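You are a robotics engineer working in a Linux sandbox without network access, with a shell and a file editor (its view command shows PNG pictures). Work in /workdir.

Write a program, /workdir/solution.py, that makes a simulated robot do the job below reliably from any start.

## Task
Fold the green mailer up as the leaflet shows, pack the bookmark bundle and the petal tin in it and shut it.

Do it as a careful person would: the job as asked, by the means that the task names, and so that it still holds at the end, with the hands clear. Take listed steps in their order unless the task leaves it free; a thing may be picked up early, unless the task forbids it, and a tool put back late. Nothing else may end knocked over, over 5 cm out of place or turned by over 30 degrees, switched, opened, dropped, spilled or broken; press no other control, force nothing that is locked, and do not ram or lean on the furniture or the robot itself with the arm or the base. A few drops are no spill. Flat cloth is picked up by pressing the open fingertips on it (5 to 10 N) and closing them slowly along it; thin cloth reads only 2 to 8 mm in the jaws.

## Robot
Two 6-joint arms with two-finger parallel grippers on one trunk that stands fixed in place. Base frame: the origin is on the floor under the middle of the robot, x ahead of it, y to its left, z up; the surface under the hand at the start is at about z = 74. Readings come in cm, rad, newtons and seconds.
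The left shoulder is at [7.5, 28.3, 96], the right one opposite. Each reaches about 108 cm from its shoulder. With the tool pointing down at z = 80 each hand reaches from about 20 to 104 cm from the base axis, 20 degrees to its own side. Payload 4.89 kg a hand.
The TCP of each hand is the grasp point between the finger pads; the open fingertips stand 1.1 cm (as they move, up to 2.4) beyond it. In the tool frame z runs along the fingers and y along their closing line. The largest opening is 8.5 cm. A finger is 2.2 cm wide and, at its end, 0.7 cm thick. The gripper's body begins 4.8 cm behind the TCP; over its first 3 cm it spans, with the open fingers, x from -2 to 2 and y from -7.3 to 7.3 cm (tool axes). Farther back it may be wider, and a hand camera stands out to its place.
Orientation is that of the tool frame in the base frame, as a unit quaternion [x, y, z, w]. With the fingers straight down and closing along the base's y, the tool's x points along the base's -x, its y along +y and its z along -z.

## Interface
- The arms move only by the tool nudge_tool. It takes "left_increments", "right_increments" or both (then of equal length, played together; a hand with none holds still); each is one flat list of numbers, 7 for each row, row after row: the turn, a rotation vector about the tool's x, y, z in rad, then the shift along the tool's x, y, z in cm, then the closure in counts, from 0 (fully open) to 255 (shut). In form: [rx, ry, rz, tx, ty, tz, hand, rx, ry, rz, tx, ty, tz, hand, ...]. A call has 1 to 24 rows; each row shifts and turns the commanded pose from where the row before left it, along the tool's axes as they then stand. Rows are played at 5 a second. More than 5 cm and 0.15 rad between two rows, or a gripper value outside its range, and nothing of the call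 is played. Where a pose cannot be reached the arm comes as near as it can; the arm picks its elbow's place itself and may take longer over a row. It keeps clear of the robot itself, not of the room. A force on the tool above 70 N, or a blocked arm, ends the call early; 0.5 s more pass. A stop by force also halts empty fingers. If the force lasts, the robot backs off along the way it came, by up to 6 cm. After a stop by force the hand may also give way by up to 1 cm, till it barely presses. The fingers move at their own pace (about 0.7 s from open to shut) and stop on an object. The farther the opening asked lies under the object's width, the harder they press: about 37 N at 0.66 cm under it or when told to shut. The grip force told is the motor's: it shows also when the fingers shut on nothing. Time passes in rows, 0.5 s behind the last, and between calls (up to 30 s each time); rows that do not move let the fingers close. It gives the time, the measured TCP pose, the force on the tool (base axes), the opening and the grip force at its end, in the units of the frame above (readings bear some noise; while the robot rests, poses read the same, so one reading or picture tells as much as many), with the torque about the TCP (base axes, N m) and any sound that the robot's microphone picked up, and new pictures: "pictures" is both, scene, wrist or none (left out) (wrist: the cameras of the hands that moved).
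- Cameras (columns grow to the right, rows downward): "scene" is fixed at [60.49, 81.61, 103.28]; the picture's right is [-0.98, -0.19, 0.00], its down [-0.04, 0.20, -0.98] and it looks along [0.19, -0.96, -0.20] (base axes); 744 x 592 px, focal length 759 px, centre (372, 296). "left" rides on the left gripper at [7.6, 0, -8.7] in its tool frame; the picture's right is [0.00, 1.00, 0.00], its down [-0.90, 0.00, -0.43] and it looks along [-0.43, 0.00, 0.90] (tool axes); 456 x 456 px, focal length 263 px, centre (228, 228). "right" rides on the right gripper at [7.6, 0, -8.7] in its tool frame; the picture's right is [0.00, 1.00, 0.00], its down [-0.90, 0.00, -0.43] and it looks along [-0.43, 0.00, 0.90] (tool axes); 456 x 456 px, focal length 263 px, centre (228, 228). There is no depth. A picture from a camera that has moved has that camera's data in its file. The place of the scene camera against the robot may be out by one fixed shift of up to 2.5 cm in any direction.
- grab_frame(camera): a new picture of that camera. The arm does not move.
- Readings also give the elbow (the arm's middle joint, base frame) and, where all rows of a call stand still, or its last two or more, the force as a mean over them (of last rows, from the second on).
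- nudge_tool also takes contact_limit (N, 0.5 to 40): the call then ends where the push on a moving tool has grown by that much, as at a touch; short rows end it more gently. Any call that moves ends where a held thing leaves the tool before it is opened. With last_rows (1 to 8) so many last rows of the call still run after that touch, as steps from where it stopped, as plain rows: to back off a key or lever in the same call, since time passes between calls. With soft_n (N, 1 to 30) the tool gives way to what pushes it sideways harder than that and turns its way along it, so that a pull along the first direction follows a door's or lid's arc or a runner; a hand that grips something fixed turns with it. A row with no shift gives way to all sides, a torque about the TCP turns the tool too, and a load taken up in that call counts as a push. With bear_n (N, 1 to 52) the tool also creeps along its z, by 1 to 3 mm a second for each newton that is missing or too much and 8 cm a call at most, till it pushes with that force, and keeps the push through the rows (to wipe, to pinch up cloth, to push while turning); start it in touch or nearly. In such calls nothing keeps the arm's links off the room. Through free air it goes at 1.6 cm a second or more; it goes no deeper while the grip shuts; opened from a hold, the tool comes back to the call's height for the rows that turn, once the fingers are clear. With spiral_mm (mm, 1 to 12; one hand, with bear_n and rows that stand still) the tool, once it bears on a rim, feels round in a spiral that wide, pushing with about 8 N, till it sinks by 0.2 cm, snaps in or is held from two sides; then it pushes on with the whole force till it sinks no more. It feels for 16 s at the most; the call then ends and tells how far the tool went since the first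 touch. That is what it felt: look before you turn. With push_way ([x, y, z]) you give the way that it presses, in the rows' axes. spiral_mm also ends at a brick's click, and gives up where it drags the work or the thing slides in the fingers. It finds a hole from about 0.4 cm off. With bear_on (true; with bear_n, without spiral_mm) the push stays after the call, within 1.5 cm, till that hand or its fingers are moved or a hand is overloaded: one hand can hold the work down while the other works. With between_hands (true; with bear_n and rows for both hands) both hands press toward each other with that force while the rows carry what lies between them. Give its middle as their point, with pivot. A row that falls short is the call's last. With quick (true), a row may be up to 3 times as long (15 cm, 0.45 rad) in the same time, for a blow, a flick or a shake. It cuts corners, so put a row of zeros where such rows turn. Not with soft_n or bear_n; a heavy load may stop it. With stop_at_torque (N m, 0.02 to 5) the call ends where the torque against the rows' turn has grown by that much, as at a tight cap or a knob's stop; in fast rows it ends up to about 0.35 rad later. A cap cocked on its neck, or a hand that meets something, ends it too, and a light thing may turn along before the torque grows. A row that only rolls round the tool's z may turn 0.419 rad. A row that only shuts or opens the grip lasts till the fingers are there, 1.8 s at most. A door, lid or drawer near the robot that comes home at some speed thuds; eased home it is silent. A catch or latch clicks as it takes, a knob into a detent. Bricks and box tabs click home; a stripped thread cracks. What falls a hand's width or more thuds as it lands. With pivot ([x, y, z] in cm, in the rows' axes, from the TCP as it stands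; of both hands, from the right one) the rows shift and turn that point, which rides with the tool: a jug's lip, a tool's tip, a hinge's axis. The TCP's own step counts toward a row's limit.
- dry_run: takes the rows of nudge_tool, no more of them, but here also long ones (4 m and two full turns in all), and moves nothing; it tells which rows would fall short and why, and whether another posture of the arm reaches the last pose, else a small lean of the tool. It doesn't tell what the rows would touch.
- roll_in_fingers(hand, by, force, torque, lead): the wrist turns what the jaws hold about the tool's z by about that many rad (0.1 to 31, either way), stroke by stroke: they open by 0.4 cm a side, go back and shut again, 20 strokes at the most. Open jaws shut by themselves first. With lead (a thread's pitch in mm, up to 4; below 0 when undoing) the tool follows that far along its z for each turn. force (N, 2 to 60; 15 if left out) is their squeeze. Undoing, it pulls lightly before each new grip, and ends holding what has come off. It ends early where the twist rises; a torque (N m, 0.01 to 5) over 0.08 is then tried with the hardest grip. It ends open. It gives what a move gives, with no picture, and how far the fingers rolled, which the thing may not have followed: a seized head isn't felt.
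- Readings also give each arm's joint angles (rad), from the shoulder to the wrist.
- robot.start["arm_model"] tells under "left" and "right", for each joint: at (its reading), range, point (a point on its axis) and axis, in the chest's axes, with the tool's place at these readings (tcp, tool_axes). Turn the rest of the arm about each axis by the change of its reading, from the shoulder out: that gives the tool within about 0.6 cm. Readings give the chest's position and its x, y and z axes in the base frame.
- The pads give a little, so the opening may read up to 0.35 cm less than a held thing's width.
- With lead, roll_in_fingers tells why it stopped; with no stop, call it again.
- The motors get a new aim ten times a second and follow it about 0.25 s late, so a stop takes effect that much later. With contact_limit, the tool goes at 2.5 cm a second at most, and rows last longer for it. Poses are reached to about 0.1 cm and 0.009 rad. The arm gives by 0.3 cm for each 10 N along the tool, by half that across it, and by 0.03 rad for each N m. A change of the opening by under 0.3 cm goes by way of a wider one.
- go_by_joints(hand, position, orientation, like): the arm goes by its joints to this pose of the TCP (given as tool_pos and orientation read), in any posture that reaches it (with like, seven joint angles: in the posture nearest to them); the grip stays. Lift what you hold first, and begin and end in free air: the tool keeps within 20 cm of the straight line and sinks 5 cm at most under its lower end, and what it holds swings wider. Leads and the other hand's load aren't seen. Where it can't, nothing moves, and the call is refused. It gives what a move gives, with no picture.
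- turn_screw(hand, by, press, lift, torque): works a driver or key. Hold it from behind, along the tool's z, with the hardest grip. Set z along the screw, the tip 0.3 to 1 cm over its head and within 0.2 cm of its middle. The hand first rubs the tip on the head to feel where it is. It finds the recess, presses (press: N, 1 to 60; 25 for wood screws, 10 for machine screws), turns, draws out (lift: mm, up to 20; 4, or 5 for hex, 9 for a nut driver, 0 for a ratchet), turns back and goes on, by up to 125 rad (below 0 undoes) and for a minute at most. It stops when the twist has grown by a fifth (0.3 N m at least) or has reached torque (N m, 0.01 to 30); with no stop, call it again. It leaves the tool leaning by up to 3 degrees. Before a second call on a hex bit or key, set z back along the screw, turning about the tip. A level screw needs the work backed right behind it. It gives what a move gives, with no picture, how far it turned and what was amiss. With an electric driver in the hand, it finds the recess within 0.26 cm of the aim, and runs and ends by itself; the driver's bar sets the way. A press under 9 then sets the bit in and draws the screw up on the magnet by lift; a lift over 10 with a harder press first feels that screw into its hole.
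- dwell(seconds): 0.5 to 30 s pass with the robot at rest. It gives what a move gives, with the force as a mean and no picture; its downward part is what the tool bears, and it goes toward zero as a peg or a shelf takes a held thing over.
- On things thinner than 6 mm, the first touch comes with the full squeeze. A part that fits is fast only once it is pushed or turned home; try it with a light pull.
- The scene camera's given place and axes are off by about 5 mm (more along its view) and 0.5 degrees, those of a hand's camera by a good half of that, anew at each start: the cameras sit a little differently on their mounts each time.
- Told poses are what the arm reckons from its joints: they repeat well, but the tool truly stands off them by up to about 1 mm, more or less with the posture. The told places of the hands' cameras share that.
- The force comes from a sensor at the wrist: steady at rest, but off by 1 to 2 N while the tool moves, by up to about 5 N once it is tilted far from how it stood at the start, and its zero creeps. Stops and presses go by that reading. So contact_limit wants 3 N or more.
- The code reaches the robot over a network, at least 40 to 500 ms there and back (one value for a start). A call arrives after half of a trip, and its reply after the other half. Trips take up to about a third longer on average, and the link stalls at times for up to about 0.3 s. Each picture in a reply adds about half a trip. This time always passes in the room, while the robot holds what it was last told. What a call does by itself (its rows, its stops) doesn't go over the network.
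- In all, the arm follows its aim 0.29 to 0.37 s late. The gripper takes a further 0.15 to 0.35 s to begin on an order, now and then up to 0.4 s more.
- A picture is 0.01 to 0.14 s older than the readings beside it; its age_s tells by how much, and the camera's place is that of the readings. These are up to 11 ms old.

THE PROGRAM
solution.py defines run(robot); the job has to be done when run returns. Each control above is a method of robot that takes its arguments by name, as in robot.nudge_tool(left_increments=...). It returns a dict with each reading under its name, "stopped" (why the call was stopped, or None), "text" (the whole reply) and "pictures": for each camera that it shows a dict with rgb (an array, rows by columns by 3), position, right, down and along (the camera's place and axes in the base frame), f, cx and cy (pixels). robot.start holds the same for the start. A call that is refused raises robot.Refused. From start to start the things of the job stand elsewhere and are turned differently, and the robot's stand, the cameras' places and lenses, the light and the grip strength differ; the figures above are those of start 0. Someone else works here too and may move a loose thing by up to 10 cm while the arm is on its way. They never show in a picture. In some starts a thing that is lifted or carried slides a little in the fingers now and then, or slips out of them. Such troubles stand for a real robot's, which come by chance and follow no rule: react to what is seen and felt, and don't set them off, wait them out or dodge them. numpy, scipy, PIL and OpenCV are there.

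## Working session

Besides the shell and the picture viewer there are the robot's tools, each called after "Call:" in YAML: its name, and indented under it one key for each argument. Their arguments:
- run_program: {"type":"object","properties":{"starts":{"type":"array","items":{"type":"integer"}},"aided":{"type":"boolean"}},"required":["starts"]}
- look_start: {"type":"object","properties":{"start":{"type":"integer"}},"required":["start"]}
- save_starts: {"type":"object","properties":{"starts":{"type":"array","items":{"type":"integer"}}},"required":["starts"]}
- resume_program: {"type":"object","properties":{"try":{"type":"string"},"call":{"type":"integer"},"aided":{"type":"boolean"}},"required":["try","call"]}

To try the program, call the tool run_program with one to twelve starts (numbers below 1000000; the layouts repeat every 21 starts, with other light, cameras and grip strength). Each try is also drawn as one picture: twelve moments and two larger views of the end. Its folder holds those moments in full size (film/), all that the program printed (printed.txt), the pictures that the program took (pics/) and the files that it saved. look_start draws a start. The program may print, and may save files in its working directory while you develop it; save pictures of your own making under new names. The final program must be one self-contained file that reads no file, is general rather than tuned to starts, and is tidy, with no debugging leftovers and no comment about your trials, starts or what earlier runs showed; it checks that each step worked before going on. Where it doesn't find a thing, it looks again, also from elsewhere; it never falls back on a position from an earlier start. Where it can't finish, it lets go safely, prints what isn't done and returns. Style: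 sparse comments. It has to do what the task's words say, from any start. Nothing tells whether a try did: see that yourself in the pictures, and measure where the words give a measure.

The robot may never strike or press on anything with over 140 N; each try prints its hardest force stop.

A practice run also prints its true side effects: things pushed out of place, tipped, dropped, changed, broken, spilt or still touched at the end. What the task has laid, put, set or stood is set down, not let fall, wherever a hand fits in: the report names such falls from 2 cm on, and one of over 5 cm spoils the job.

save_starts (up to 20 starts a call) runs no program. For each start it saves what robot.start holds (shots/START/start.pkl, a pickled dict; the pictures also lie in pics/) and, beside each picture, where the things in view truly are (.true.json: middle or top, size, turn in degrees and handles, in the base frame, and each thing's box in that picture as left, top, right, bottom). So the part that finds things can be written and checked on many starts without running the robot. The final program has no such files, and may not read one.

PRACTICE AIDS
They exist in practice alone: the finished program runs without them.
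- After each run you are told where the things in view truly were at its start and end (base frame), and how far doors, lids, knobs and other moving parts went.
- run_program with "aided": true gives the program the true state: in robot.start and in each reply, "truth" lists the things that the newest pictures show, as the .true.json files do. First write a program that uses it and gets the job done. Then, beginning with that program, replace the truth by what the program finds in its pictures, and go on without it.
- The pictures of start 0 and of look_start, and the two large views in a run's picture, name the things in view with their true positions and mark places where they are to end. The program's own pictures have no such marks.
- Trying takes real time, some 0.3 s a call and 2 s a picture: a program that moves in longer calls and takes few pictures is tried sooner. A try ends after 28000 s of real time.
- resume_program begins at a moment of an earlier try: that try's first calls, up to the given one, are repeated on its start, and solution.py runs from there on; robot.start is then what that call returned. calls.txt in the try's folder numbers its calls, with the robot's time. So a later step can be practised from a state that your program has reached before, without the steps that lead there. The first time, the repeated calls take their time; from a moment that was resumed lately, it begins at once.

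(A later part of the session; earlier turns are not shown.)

View /workdir/tmp/a.png

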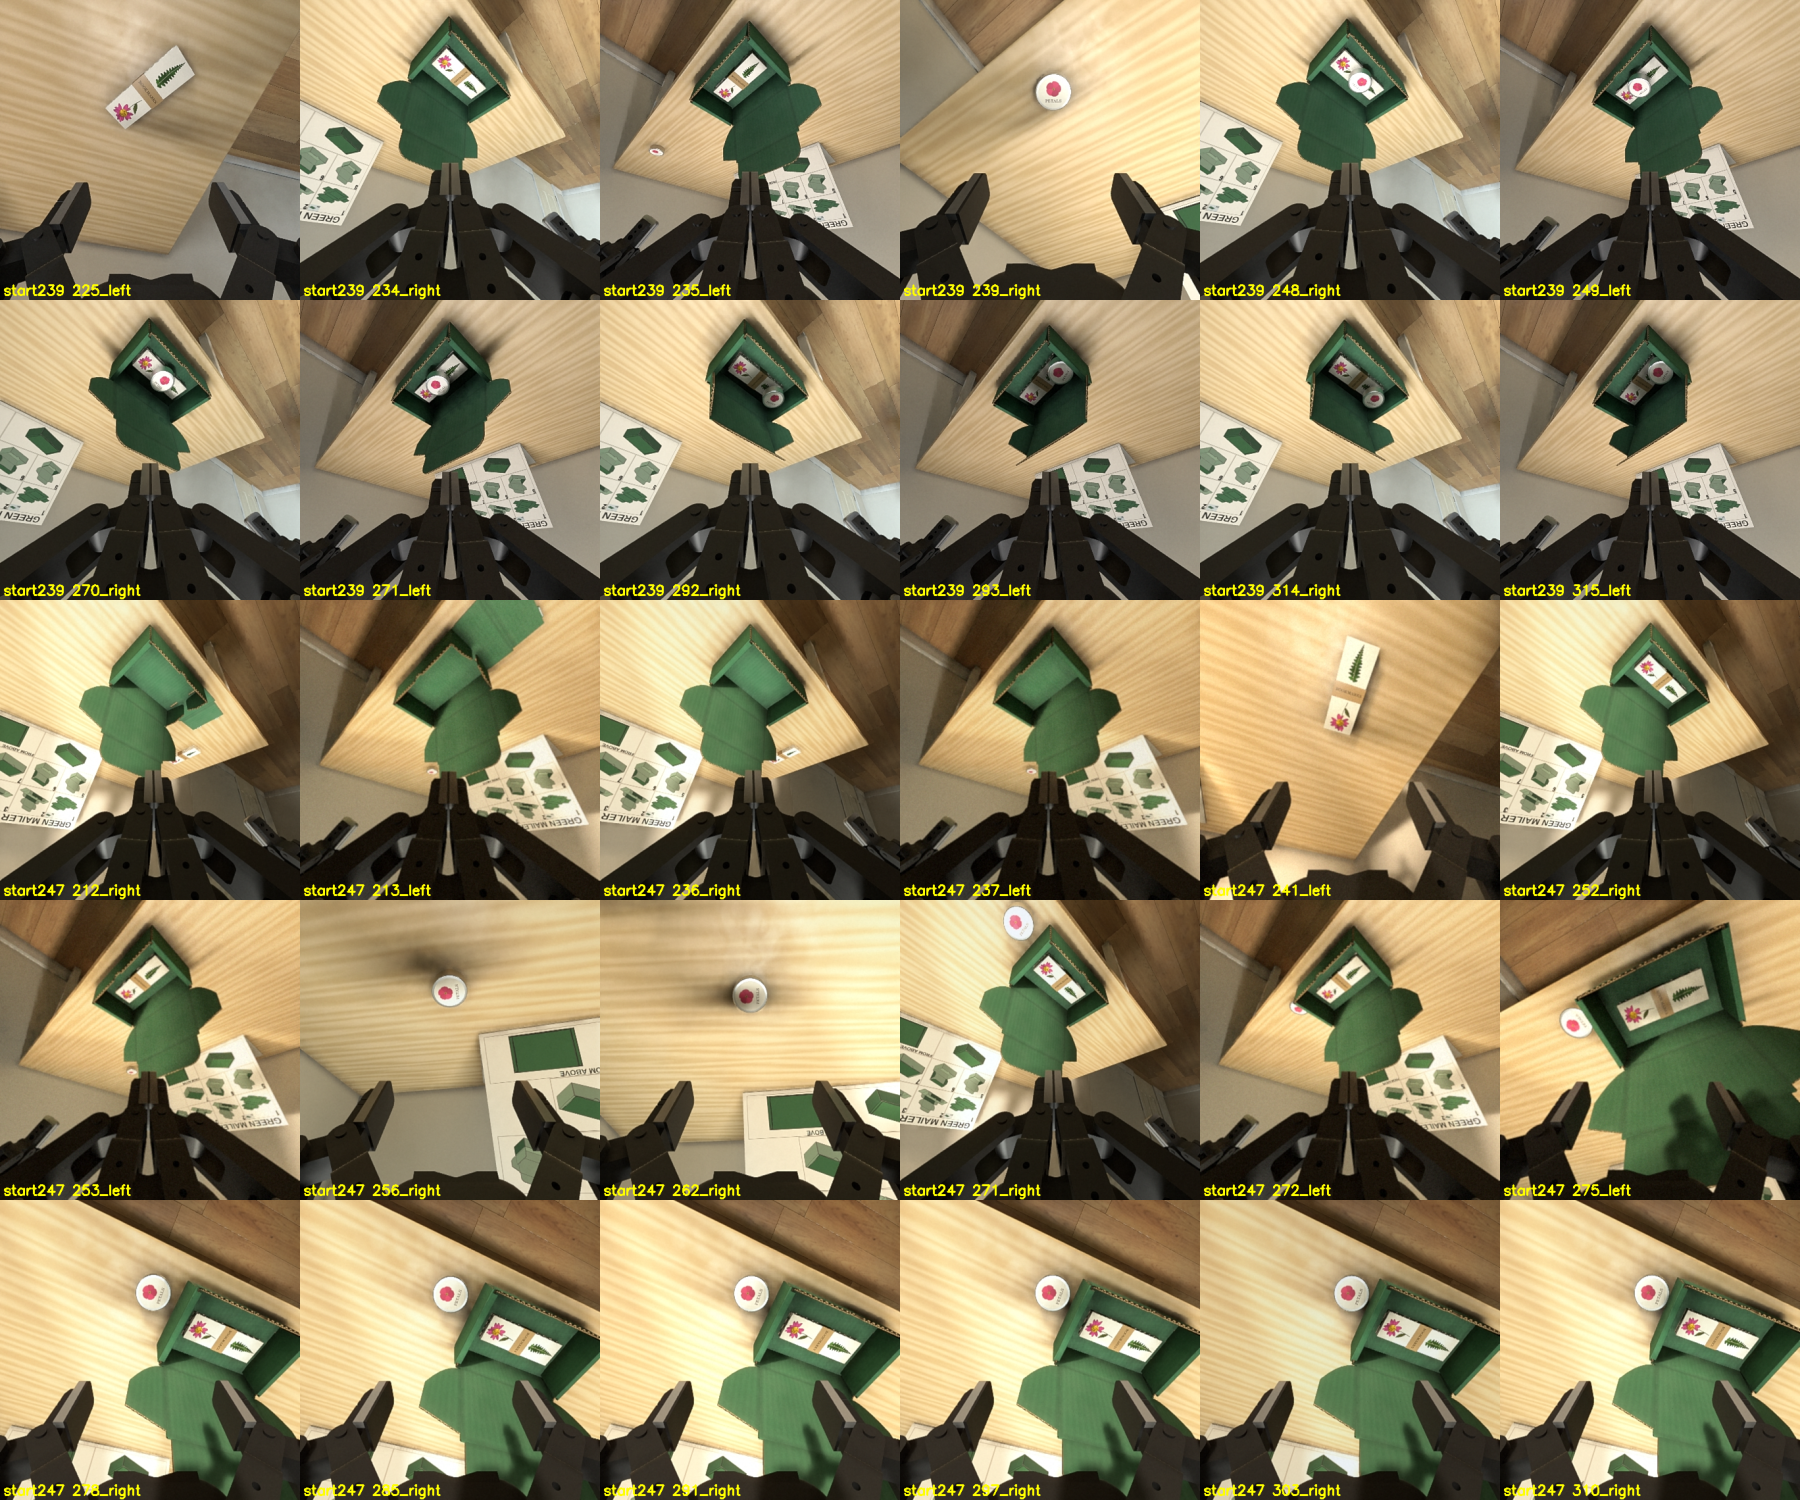

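```bash
cd /workdir; ls; ls dev dev/p; wc -l dev/p/*; cat dev/mk
```

```text
__pycache__
dev
pics
runs
shots
solution.py
start0
tmp
dev:
base0.py
calls.py
lab.py
last
logs
mk
mock.py
ops0_proven.py
p
p_041
p_044
p_050
p_059
p_060
p_061
p_062
p_065
p_old
sheet.py
vis.py

dev/p:
core.py
dev.py
find.py
job.py
model.py
moves.py
ops0.py
  245 dev/p/core.py
  110 dev/p/dev.py
  174 dev/p/find.py
  608 dev/p/job.py
  247 dev/p/model.py
  175 dev/p/moves.py
  301 dev/p/ops0.py
 1860 total
#!/bin/bash
# mk "OPT updates" [run ck]   (mk final = no dev part)
cd /workdir; : > solution.py
for p in core model find moves job; do cat dev/p/$p.py >> solution.py; done
if [ "$1" != final ]; then
cat dev/p/dev.py >> solution.py; echo "OPT.update($1)" >> solution.py
if [ -n "$2" ]; then f=$(ls runs/$2*/ck_$3.json); echo "CK = json.loads('''$(cat $f)''')" >> solution.py; python3 -c "import json;print('resume','$(basename $(dirname $f))',json.load(open('$f'))['n'])"; fi
[ -n "$EXTRA" ] && cat $EXTRA >> solution.py
fi
python3 -m py_compile solution.py
```

```bash
cd /workdir; cat dev/p/job.py
```

```text
SURVEY = [((72, 32), 0, 32, 56), ((88, 18), 0, 30, 48), ((80, 45), 50, 30, 48), ((52, 52), 60, 30, 48)]
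BETWEEN_ARMS = vec(32, 6, 0)
OVERHANG_DEPTH, TURNING_DEPTH, WORK_DEPTH = 5.5, 15.0, 9.5
CARD, WALL = 0.32, 0.94
AJAR = {"lid": 40, "tuck": 52}


def latched(side):
    return {(name, side): 89.7 for name in ("outer", "top", "inner", "front ear", "back ear")}


class Job:
    def __init__(self, robot):
        self.arms = Arms(robot)
        self.mounts = {side: np.zeros(6) for side in NAME}
        self.box = self.edge = self.extent = self.near = self.far = self.bracing = None
        self.fast, self.brace_slack = {}, 0.0
        self.bundle = Thing("bookmark bundle", 13.0, 4.5, 1.7, 3.9)
        self.tin = Thing("petal tin", 5.2, 5.2, 1.9, 0.0)

    def steps(self):
        return [
            ("find the mailer and the things to pack", self.survey),
            ("make room for folding", self.make_room),
            ("bring the mailer to the table's edge", self.bring_blank),
            ("raise the front wall", self.raise_front),
            ("raise the back wall", self.raise_back),
            ("turn the ears in", self.turn_ears),
            ("roll the side walls over the ears", self.roll_sides),
            ("pack the bookmark bundle", lambda: self.pack(self.bundle, CARD)),
            ("pack the petal tin", lambda: self.pack(self.tin, CARD + self.bundle.height)),
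            ("fold the lid's wings and tuck flap", self.fold_lid_flaps),
            ("shut the lid", self.shut_lid),
        ]

    def insist(self, done, action, failure, tries=3):
        """Repeats an action, which ends with a look at the mailer, till it has worked."""
        for _ in range(tries):
            if done():
                return
            try:
                action()
            except Setback:
                self.let_go()
                self.look()
        if not done():
            raise Trouble(failure)

    # Moving

    def work(self, paths, **options):
        self.arms.move({side: [self.box.pose(pose, side) for pose in path] for side, path in paths.items()}, **options)

    def do(self, side, *path, **options):
        self.work({side: path}, **options)

    def press(self, side, pose, newtons):
        self.do(side, pose.raised(5), pose.raised(1))
        self.do(side, pose.raised(-newtons / STIFFNESS), speed=2.5)

    def check_grip(self, side, thickness):
        if not thickness - 0.2 < self.arms.gap(side) < thickness + 0.4:
            raise Setback("the grip missed")

    def let_go(self):
        free = {side: self.arms.measured(side, min(self.arms.gap(side) + 2.5, FULL)) for side in NAME}
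        self.arms.play({side: [pose, pose, pose, pose.backed(8)] for side, pose in free.items()}, speed=10)

    def travel(self, goals):
        """Takes hands to poses high above the table, rising first."""
        paths = {}
        for side, goal in goals.items():
            aim = self.arms.aim[side]
            paths[side] = [aim.raised(max(0, TABLE + 18 - aim.p[2])), goal]
        self.arms.move(paths, speed=22, swing=0.145)

    def rest(self, *sides):
        self.travel({side: self.bench().pose(Pose(vec(40, -23, 24), attitude(-90)), side) for side in sides})

    def within_reach(self, side, pose):
        """The table may end at a wall, which the right forearm has to stay off."""
        wall = max(self.extent[1], self.edge.local(shoulder(RIGHT))[0] + 16)
        return spare_reach(side, pose) > 0 and (side == LEFT or self.edge.local(pose.wrist)[0] + 19 < wall)

    def work_place(self, depth, yaw=None):
        """A place between the arms, that far inside the table's edge; square to the edge if no yaw is given."""
        lateral = self.edge.local(BETWEEN_ARMS)[0]
        return Place(*self.edge.point(vec(lateral, depth, 0))[:2], self.edge.yaw if yaw is None else yaw)

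    def bench(self, share=1.2):
        """Where to fold. At a slanting table, the mailer turns its side to the arm that has farther to reach."""
        turned = -share * wrap(self.edge.yaw + 90)
        return self.work_place(WORK_DEPTH + 0.03 * abs(turned), self.edge.yaw + turned)

    def share_out_work(self):
        slant = wrap(self.edge.yaw + 90)
        self.near, self.far = (RIGHT, LEFT) if slant < -15 else (LEFT, RIGHT)
        self.bracing = LEFT if slant > 15 else RIGHT

    # Looking

    def views(self, poses):
        self.travel(poses)
        return [View(self.arms.robot.grab_frame(camera=NAME[side])["pictures"][NAME[side]], self.mounts[side])
                for side in poses]

    def survey_views(self):
        for (x, y), inward, lean, distance in SURVEY:
            yield self.views({side: viewpoint(vec(x, -y * side, TABLE), 180 - inward * side, lean, distance)
                              for side in NAME})

    def search(self, find):
        return next(filter(None, map(find, self.survey_views())), None)

    def sight(self, side, target, *angle_and_distance):
        """A viewpoint, swung toward home as far as the arm needs."""
        pose, axis = viewpoint(target, *angle_and_distance), way(homeward(side, target) + 90)
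        poses = [pose.turned(turn(axis, swing), target) for swing in range(0, 41, 5)]
        return next((pose for pose in poses if self.within_reach(side, pose)), poses[-1])

    def views_of_box(self, sides, distance):
        target = self.box.point(vec(0, 3, 3))
        return self.views({side: self.sight(side, target, 180 + 45 * side, 32, distance) for side in sides})

    def look(self, expected=None, sides=NAME, distance=42):
        expected = expected or {}
        self.box = self.box.folded(expected)
        for farther in (0, 0, 10):
            views = self.views_of_box(sides, distance + farther)
            box = measure(self.box, views, expected, self.fast)
            if confirmed(box, views, share=0.45):
                moved, self.box = np.linalg.norm(box.o - self.box.o), box
                if moved < 4:
                    return views
        raise Trouble("the mailer can't be made out")

    def look_at_blank(self):
        self.box = find_blank(self.views_of_box(NAME, 50)) or self.search(find_blank)
        if not self.box:
            raise Trouble("the mailer is out of sight")

    def survey(self):
        views = []
        for more in self.survey_views():
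            views += more
            self.box = find_blank(views)
            self.edge = self.box and find_table_edge(views, self.box)
            for thing in (self.bundle, self.tin):
                thing.place = thing.place or find_thing(thing, more)
            if self.edge and self.bundle.place and self.tin.place:
                self.extent = [find_table_end(views, self.edge, self.box, side) for side in (LEFT, RIGHT)]
                return self.share_out_work()
        raise Trouble("not everything is in sight")

    def calibrate(self):
        """Finds how the cameras sit on the hands, from views all round the flat blank."""
        views = []
        for side in NAME:
            self.rest(-side)
            for bearing, lean in ((-90 * side, 6), (180, 12), (90 * side, 6)):
                views += self.views({side: self.sight(side, self.box.point(HUB), bearing, lean, 37)})
        self.box = fit(self.box, views, dict(x=2, y=2, yaw=5), list(self.mounts.values()))
        self.rest(LEFT)

    # Handling the things to pack

    def spot(self, thing):
        """Finds the thing from close by, searching the table where it has gone. Gives the nearer hand."""
        for _ in range(4):
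            top = thing.place.point(thing.height * UP)
            side = nearer_hand(top)
            self.rest(-side)
            place = find_thing(thing, self.views({side: self.sight(side, top, homeward(side, top), 5, 26, FULL)}))
            if place and np.linalg.norm(place.o - thing.place.o) < 4:
                thing.place = place
                return side
            thing.place = place or self.search(lambda views: find_thing(thing, views)) or thing.place
        raise Trouble(f"the {thing.name} is out of sight")

    def draw_near(self, thing, side, home, shift):
        """Drags the thing under fingertips that lean toward home."""
        along = thing.place.M[:, 0]
        top = thing.place.point(thing.height * UP) + along * (along @ way(home)) * (thing.length - thing.width) / 2
        start = touching(top + 0.5 * way(home), -UP, attitude(home, 38, home), 1.0)
        self.arms.play({side: [start.moved(5 * UP + 2 * way(home)), start.raised(1.2)]})
        self.arms.play({side: [start.raised(-0.5)]}, speed=2, contact_limit=4)
        start = self.arms.aim[side].raised(-0.15)
        self.arms.play({side: [start, start.moved(shift), start.moved(shift + 5 * UP)]}, speed=6)
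        thing.place = Place(*(thing.place.o + shift)[:2], thing.place.yaw)

    def pick(self, thing):
        """Grips the thing from straight above and gives the hand that holds it."""
        for _ in range(6):
            side, place = self.spot(thing), thing.place
            home = homeward(side, place.o)
            camera = home if thing.round else min(place.yaw, place.yaw + 180, key=lambda yaw: abs(wrap(yaw - home)))
            grip = touching(place.point(0.6 * UP), -UP, attitude(camera), thing.width).opened(FULL)
            inward = unit(self.bench().point(20 * side * X) - place.o)
            short = next((k for k in range(20) if self.within_reach(side, grip.moved(k * inward + 6 * UP))), 20)
            if short:
                self.draw_near(thing, side, home, (short + 2) * inward)
                continue
            self.arms.move({side: [grip.raised(4)]})
            if not self.arms.play({side: [grip]}, contact_limit=6):
                self.arms.play({side: [grip.opened(0)]})
                if abs(self.arms.gap(side) - thing.width) < 0.6:
                    return side
            free = self.arms.aim[side].opened(FULL)
            self.arms.move({side: [free, free.raised(5)]})
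        raise Trouble(f"the {thing.name} can't be gripped")

    def carry(self, thing, side, *path):
        """Sets the held thing down at the end of the path; or back where it was, if it meets something too high."""
        path = [self.arms.aim[side], *path]
        for way_there in (path, path[::-1]):
            self.arms.play({side: way_there[1:-1]}, speed=14)
            if self.arms.gap(side) > 1:
                self.arms.play({side: [way_there[-1].raised(-1)]}, speed=2.5, contact_limit=4)
            if self.arms.gap(side) < 1 or self.arms.measured(side).p[2] < way_there[-1].p[2] + 1:
                break
        free = self.arms.measured(side, thing.width + 0.8)
        thing.place = Place(*free.p[:2], thing.place.yaw)
        self.arms.move({side: [free, free, free.raised(9)]}, speed=10)

    def room_at(self, points, side):
        """How far points lie from all that the mailer and the hands will sweep over, on that side of the bench."""
        x, y, _ = np.moveaxis(self.bench().local(points), -1, 0)
        room = [off_blank(place.local(points)) for place in self.route()]
        room += [np.hypot(x, y) - 28, np.hypot(np.maximum(side * x - 32, 0), y) - 3, side * x - 14]
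        return np.min(room, axis=0)

    def in_the_way(self, thing):
        return self.room_at(thing.place.point(thing.rim), nearer_hand(thing.place.o)).min() < 1.5

    def set_aside(self, thing, other):
        side = self.pick(thing)
        grip, rim = self.arms.aim[side], thing.place.point(thing.rim) - thing.place.o
        spots = self.edge.point(grid(np.arange(self.extent[0], self.extent[1]), np.arange(32), 0)).reshape(-1, 3)
        on_table = self.edge.local(spots[:, None] + rim).min(axis=1)[:, :2] > (self.extent[0] + 2, 3)
        spots = spots[on_table.all(axis=1) & (np.linalg.norm(spots - other.place.o, axis=1) > 16)]
        spots = spots[self.room_at(spots[:, None] + rim, side).min(axis=1) > 3]
        ends = [grip.moved(spot - thing.place.o) for spot in spots]
        ends = [end for end in ends if self.within_reach(side, end.raised(16))] or [grip]
        end = min(ends, key=lambda end: np.linalg.norm(end.p - grip.p))
        self.carry(thing, side, grip.raised(1.2), end.raised(1.2), end)

    def make_room(self):
        for thing, other in itertools.permutations((self.bundle, self.tin)):
            for _ in range(4):
                if self.in_the_way(thing):
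                    self.set_aside(thing, other)
                    self.spot(thing)
            if self.in_the_way(thing):
                raise Trouble(f"no room for the {thing.name}")

    # Sliding the flat blank

    def route(self):
        """The blank's way to the table's edge. A long turn is made close to the edge, clear of what stands behind."""
        goal = self.work_place(OVERHANG_DEPTH)
        stops, swing = [self.box, goal], wrap(goal.yaw - self.box.yaw)
        if abs(swing) > 50:
            hub, yaws = self.work_place(TURNING_DEPTH).o, (self.box.yaw, goal.yaw - 40 * np.sign(swing))
            stops[1:1] = [Place(*(hub - turn(UP, yaw) @ HUB)[:2], yaw) for yaw in yaws]
        return [self.box] + [place for a, b in zip(stops, stops[1:]) for place in a.toward(b, HUB)[1:]]

    def followed(self, route, fingers):
        """The part of the route that these fingers can follow. Leaning ones would climb the card pushing outward."""
        farthest = dict.fromkeys(NAME, np.inf)
        for i, place in enumerate(route):
            tips = {side: in_notch(side, place, *finger) for side, finger in fingers.items()}
            if abs(wrap(azimuth(tips[LEFT].p - tips[RIGHT].p) - 90)) > 80:
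                return route[:i]
            for side, tip in tips.items():
                distance = -spare_reach(side, tip)
                outward = fingers[side][-1] and distance > farthest[side] + 1
                if outward or not self.within_reach(side, tip.raised(8)) or self.edge.local(tip.p)[1] < -5:
                    return route[:i]
                farthest[side] = min(farthest[side], distance)
        return route

    def slide_blank(self):
        """Cages the blank between two fingers that press lightly on the table, and slides it as far as they can."""
        def paths(places, lift=0.0, **options):
            return {side: [in_notch(side, place, *finger, **options).raised(lift - depth[side]) for place in places]
                    for side, finger in fingers.items()}

        route, depth = self.route(), dict.fromkeys(NAME, 0.14)
        pairs = cages(np.sign(wrap(route[-1].yaw - route[0].yaw)) or 1)
        choices = [{RIGHT: (*right, leaning == RIGHT), LEFT: (*left, leaning == LEFT)}
                   for leaning in (None, RIGHT, LEFT) for right, left in pairs]
        fingers = max(choices, key=lambda fingers: len(self.followed(route, fingers)))
        route = self.followed(route, fingers)
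        if len(route) < 2:
            raise Trouble("the mailer is out of reach")
        self.travel({side: path[0] for side, path in paths(route[:1], 8, clear=1.2).items()})
        free = {side: self.arms.force(side)[2] for side in NAME}
< truncated lines 300-304 >
...=8)
        self.arms.move(paths(route[-1:], 4, clear=1.2), speed=10)
        self.box = self.box.moved_to(route[-1])

    def lies_at(self, goal, across, deep, degrees):
        lateral, depth, _ = goal.local(self.box.o)
        return abs(lateral) < across and abs(depth) < deep and abs(wrap(self.box.yaw - goal.yaw)) < degrees

    def at_the_edge(self):
        return self.lies_at(self.work_place(OVERHANG_DEPTH), 3, 1.8, 10)

    def bring_blank(self):
        for _ in range(10):
            self.look_at_blank()
            if self.at_the_edge():
                return self.calibrate()
            try:
                self.slide_blank()
            except Setback:
                self.let_go()
        raise Trouble("the mailer doesn't follow the fingers")

    # Folding the box

    def folded(self, name, degrees):
        return self.box.folds[name] >= degrees

    def push_front(self):
        if not self.at_the_edge():
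            self.bring_blank()
        hold, start = base_press(), front_push(-28)
        self.work({self.near: [hold.raised(8)], self.far: [start.moved(vec(0, -5, 12))]})
        self.press(self.near, hold, 20)
        self.do(self.far, start.moved(-5 * Y), start, speed=10)
        self.do(self.far, *sweep(front_push, -28, 140), *[front_push(140)] * 2)
        self.do(self.far, *sweep(front_push, 140, 60, 12), front_push(60).moved(vec(4, -4, 8)))
        self.do(self.near, hold.raised(6), speed=10)
        self.look({"front": 72})

    def raise_front(self):
        self.insist(lambda: self.folded("front", 50), self.push_front, "the front wall stays down")

    def tow(self, goal):
        """Slides the mailer by its front wall."""
        def pull():
            angle = self.box.folds["front"] - 3
            self.rest(self.far)
            self.travel({self.near: self.box.pose(tow_grip(angle, 3.4).backed(9).raised(6), self.near)})
            self.do(self.near, tow_grip(angle, 3.4).backed(9), tow_grip(angle, 3.4), tow_grip(angle, 0), speed=10)
            self.check_grip(self.near, CARD)
            path = [place.pose(tow_grip(angle, 0), self.near) for place in self.box.toward(goal)]
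            self.arms.move({self.near: path}, speed=10)
            self.box = self.box.moved_to(goal)
            self.do(self.near, tow_grip(angle, 3.4), tow_grip(angle, 3.4).backed(9), speed=10)
            self.look({"front": angle})

        self.insist(lambda: self.lies_at(goal, 2.5, 2, 7), pull, "the mailer can't be slid")

    def push_back(self):
        overhang = azimuth(shoulder(self.far) - self.bench().o) + 23 * self.far
        self.tow(self.work_place(WORK_DEPTH - 0.5, overhang - 90))
        start, end = back_push(-6), back_push(100)
        leans = [pose.raised(-1.1) for pose in sweep(rolling_press, 15, 48, 5)]
        self.rest(self.far)
        self.work({self.near: [rolling_press(15).raised(12)], self.far: [start.moved(vec(0, 5, 14))]})
        self.press(self.near, rolling_press(15), 22)
        self.work({self.far: [start.moved(4 * Y), start], self.near: leans}, speed=12)
        self.do(self.far, *sweep(back_push, 0, 138, 5.5))
        self.do(self.far, *sweep(back_push, 138, 100), end.moved(8 * Y), end.moved(vec(0, 14, 12)))
        self.do(self.near, *leans[::-1], rolling_press(10).raised(-1.1))
        self.do(self.near, rolling_press(10).raised(12), speed=10)
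        self.look({"back": 64, "front": 58})

    def raise_back(self):
        self.insist(lambda: self.folded("back", 48), self.push_back, "the back wall stays down")

    def square_up(self, **options):
        self.tow(self.bench(**options))
        self.rest(RIGHT, LEFT)

    def grab_front(self, side, angle):
        self.do(side, front_grip(angle, 5).backed(9))
        self.do(side, front_grip(angle, 5), front_grip(angle, 0), speed=10)
        self.check_grip(side, CARD)

    def drop_front(self, side, angle):
        self.do(side, front_grip(angle, 0), front_grip(angle, 3.5), front_grip(angle, 3.5).backed(9), speed=10)

    def push_ears(self, side):
        self.square_up()
        self.grab_front(-side, max(self.box.folds["front"], 64))
        self.do(-side, front_grip(82, 0).raised(-0.6), speed=5)
        for name, push, back in (("back ear", back_ear_push, 12), ("front ear", front_ear_push, 8)):
            if not self.folded((name, side), 76):
                self.do(side, push(-35).backed(back), push(-35))
                self.do(side, *sweep(push, -35, 165, 9.6))
                self.do(side, *sweep(push, 165, 68, 14), push(68).backed(back))
        self.drop_front(-side, 75)
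        self.look({("back ear", side): 85, ("front ear", side): 85, "front": 73, "back": 58})

    def turn_ears(self):
        for side in (self.near, self.far):
            self.insist(lambda: self.folded(("back ear", side), 76) and self.folded(("front ear", side), 76),
                        lambda: self.push_ears(side), "an ear stays out")

    def square_walls(self, side):
        """Sets both walls just short of upright, and leaves the other hand holding its side's ears together."""
        def braced(angle, roll):
            return brace(angle, roll).moved(self.brace_slack * Y)

        self.grab_front(-side, self.box.folds["front"])
        self.work({side: [braced(50, 19).backed(9).raised(8), braced(50, 19).backed(9)],
                   -side: [front_grip(92, 0).raised(-0.5)]})
        self.do(side, *sweep(lambda angle: braced(angle, 19), 50, 87, 6), speed=10)
        free = self.arms.force(side)[2]
        for depth in (0.3, 0.6, 0.85, 1.1, 1.35):
            self.do(side, *[braced(87, 12).raised(-depth)] * 2, swing=0.05, speed=3)
            if self.arms.force(side)[2] > free + 9:
                break
        self.do(-side, front_grip(92, 0), front_grip(92, 3), front_grip(92, 3).backed(9), speed=10)
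        self.do(-side, ear_grip(2.6).backed(9))
        self.do(-side, ear_grip(2.6).raised(0.8), ear_grip(2.6), speed=8)
        self.do(-side, *[ear_grip(0)] * 2)
        self.do(-side, ear_grip(0).raised(-0.6), speed=3)
        self.do(side, braced(82, 20), braced(82, 20).backed(9), braced(82, 20).backed(9).raised(8), speed=10)
        self.check_grip(-side, CARD)
        self.grab_front(side, 92)
        self.do(side, *[front_grip(86, 0)] * 3, swing=0.04)
        self.drop_front(side, 86)
        self.look({"front": 86, "back": 87, ("back ear", -side): 90, ("front ear", -side): 90}, [side], 32)
        if self.folded("back", 78):
            self.brace_slack += 0.05 * (self.box.folds["back"] - 86.5)
        if not all(81.5 < self.box.folds[name] < 90 for name in ("front", "back")):
            raise Setback("the walls aren't upright")

    def lift_flap(self, side, hold, pivot):
        """The holding hand tilts the mailer so that a finger gets under the flat side flap and raises it."""
        under = Pose(vec(20.3, -0.5, 0.65), attitude(-90, 45, 0))
        tilted = hold.turned(turn(Y, np.degrees(3.8 / (21.5 + pivot))), pivot * X)
        self.do(side, under.moved(vec(4, -4, 20)))
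        self.work({side: [under.moved(vec(4, 0, 10)), under.moved(4 * X)], -side: [tilted]})
        self.do(side, under, speed=10)
        self.do(-side, hold.raised(-0.5), speed=5, swing=0.04)
        self.do(side, *sweep(flap_push, 15, 92, 6))

    def seat_tabs(self, side):
        """Squeezes the rolled wall lightly and strokes down it, which draws its tabs into their slots."""
        clamp = roll_push(180).opened(WALL - 0.32)
        for lift in (0, 0.3, 0.6):
            self.do(side, *[clamp.opened(0).raised(lift)] * 3)
            if self.arms.gap(side) < WALL + 0.15:
                self.do(side, clamp, clamp)
                self.do(side, clamp.raised(-1.7), speed=1.5)
                self.do(side, *[clamp.raised(-1).opened(2)] * 2)
                return

    def roll_side(self, side, hold, pivot):
        """Rolls a side wall in till its tabs click, and presses it home. The other hand holds the mailer."""
        start, clicks = 70 if self.folded(("outer", side), 25) else 5, self.arms.clicks
        if start == 5:
            self.lift_flap(side, hold, pivot)
        else:
            self.do(side, roll_push(start).moved(vec(10, -4, 10)), roll_push(start).moved(vec(10, 0, 0.5)))
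        for unrolling in ([], sweep(roll_push, 165, 120), sweep(roll_push, 165, 120)):
            self.do(side, *unrolling, *sweep(roll_push, 120 if unrolling else start, 180, 6.5))
            self.seat_tabs(side)
            if self.arms.clicks > clicks:
                break
        self.do(side, roll_push(180).opened(2).backed(7), speed=10)
        self.press(side, top_press(), 30)
        self.do(side, *[top_press().raised(-30 / STIFFNESS)] * 5, top_press().raised(5), speed=10)

    def rolled(self, side):
        return self.folded(("outer", side), 82) and self.box.folds["top", side] + self.box.folds["inner", side] > 165

    def latch_side(self, side, hold, pivot):
        clicks = self.arms.clicks
        for _ in range(3):
            self.roll_side(side, hold, pivot)
            if self.arms.clicks > clicks:
                return
            self.look(latched(side), [side], 32)
            if self.rolled(side):
                return

    def roll_first(self, side):
        self.square_up(share=0.4)
        self.square_walls(side)
        self.latch_side(side, ear_grip(0), 21.5)
        self.do(-side, ear_grip(0), ear_grip(2), ear_grip(2), ear_grip(2).backed(9), speed=10)
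        self.look(latched(side) | {("front ear", -side): 85, ("back ear", -side): 85})

    def roll_second(self, side):
        self.square_up()
        self.grab_wall(-side)
        self.latch_side(side, wall_grip(0), 9.47)
        self.drop_wall(-side)
        self.look(latched(side))

    def roll_sides(self):
        for side, roll in ((self.bracing, self.roll_first), (-self.bracing, self.roll_second)):
            self.insist(lambda: self.rolled(side), lambda: roll(side), f"the {NAME[side]} wall doesn't latch", 5)
            self.box, self.fast = self.box.folded(latched(side)), self.fast | latched(side)

    # Packing

    def pack(self, thing, height):
        R = attitude(-90) if thing.round else attitude(0, 5, -90)
        inside = touching(vec(0, -0.1, height + 0.6), -UP, R, thing.width).opened(0)
        above = inside.raised(8.5 - height)
        for _ in range(4):
            self.tow(self.bench())
            side = self.pick(thing)
            beside = above.moved(vec(20, -3, 0))
            path = [beside.raised(-6), beside, above.moved(-1.5 * Y), above, inside]
            self.carry(thing, side, self.arms.aim[side].raised(1.2), *[self.box.pose(pose, side) for pose in path])
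            self.arms.move({side: [self.arms.aim[side].moved(self.box.M @ vec(4 * side, -8, 6))]})
            place = find_thing(thing, self.look(), TABLE + height)
            if place and (np.abs(self.box.local(place.point(thing.rim))[:, :2]) < (8.8, 5.9)).all():
                return
        raise Trouble(f"the {thing.name} doesn't get in")

    # Shutting

    def grab_wall(self, side):
        self.do(side, wall_grip(2.8).backed(8))
        self.do(side, wall_grip(2.8), wall_grip(0), wall_grip(0).raised(-0.4), speed=10)
        self.check_grip(side, WALL)

    def drop_wall(self, side):
        self.do(side, wall_grip(0), wall_grip(2.8), wall_grip(2.8), wall_grip(2.8).backed(8), speed=10)

    def push_wing(self, side):
        R, t = self.box.frames()["lid"]
        lean = (self.box.local(R @ (PANELS["lid"].corners[0] + 6 * Y) + t) - LID_HINGE - 6 * lid_axes(-3)[0]) * Y
        start = wing_push(-25).moved(lean)
        self.do(side, start.moved(vec(5, -8, 4)), start.moved(vec(5, 0, 2)), start)
        self.do(side, *[pose.moved(lean) for pose in sweep(wing_push, -25, 175, 7)])
        self.do(side, *[pose.moved(lean) for pose in sweep(wing_push, 175, 75, 12)], wing_push(75).moved(vec(3, -8, 2)))

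    def bend_tuck(self):
        angle = self.box.folds["tuck"]
        start, end = tuck_grip(angle, 3.5), tuck_grip(50, 3)
        self.do(self.near, start.moved(vec(8, -9, 3)), start.moved(vec(5, -4, 6)), start.backed(6))
        self.do(self.near, start, start.opened(0), start.opened(0), speed=10)
        self.check_grip(self.near, CARD)
        self.do(self.near, *sweep(tuck_grip, angle, 82, 5.2))
        self.do(self.near, *sweep(tuck_grip, 82, 50, 7), end, end, end.backed(7), end.backed(7).raised(8))

    def push_lid_flaps(self):
        self.square_up()
        self.grab_wall(self.near)
        if not self.folded(("wing", self.far), 78):
            self.push_wing(self.far)
        self.grab_wall(self.far)
        self.drop_wall(self.near)
        if not self.folded(("wing", self.near), 78):
            self.push_wing(self.near)
        if not self.folded("tuck", 28):
            self.bend_tuck()
        self.drop_wall(self.far)
        self.look({("wing", self.far): 87, ("wing", self.near): 88, "tuck": 41, "lid": 0})

    def fold_lid_flaps(self):
        self.insist(lambda: all(self.folded(("wing", side), 78) for side in NAME) and self.folded("tuck", 28),
                    self.push_lid_flaps, "a flap of the lid stays out")

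    def push_lid(self):
        back, tuck = self.box.folds["back"], self.box.folds["tuck"]
        lid = self.box.folds["lid"] + back - 90
        shift, shut = Y * (5.65 + 5.8 * cos(back) - LID_HINGE[1]), {"lid": 179 - back, "tuck": 85}
        if lid < 18:
            bending = sweep(lambda angle: tuck_push(angle, lid), tuck - 12, tuck_at(lid))
        else:  # A lid that has sprung back is limp, and the push on its tuck drives the back wall out.
            lid, bending, shift = SPRUNG_LID, tuck_rebend(), 0.65 * Y
        bending, closing = ([pose.moved(shift) for pose in path] for path in (bending, sweep(lid_push, lid, 90, 2.7)))
        self.rest(self.far)
        self.press(self.far, wall_press(), 32)
        self.do(self.near, bending[0].raised(6), bending[0])
        self.do(self.near, *bending, speed=8)
        self.box = self.box.folded(AJAR)
        self.do(self.near, *closing, speed=8)
        self.do(self.near, closing[-1].raised(8), speed=10)
        self.do(self.far, wall_press().raised(8), speed=10)
        views = self.look(shut)
        if stands_out(self.box.folded(shut), views):
            self.look(AJAR | {"back": back})

    def shut_lid(self):
        self.insist(lambda: self.folded("lid", 166 - self.box.folds["back"]), self.push_lid, "the lid stays open")
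        self.do(self.near, lid_press().raised(14), lid_press().raised(4))
        self.do(self.near, lid_press(), lid_press(), speed=2.5, contact_limit=12)
        self.do(self.near, lid_press().raised(14))


def run(robot):
    job = Job(robot)
    steps = job.steps()
    for i, (_, step) in enumerate(steps):
        try:
            step()
        except (Trouble, robot.Refused) as trouble:
            job.let_go()
            print(f"Gave up: {trouble}. Not done: {'; '.join(what for what, _ in steps[i:])}.")
            return
```

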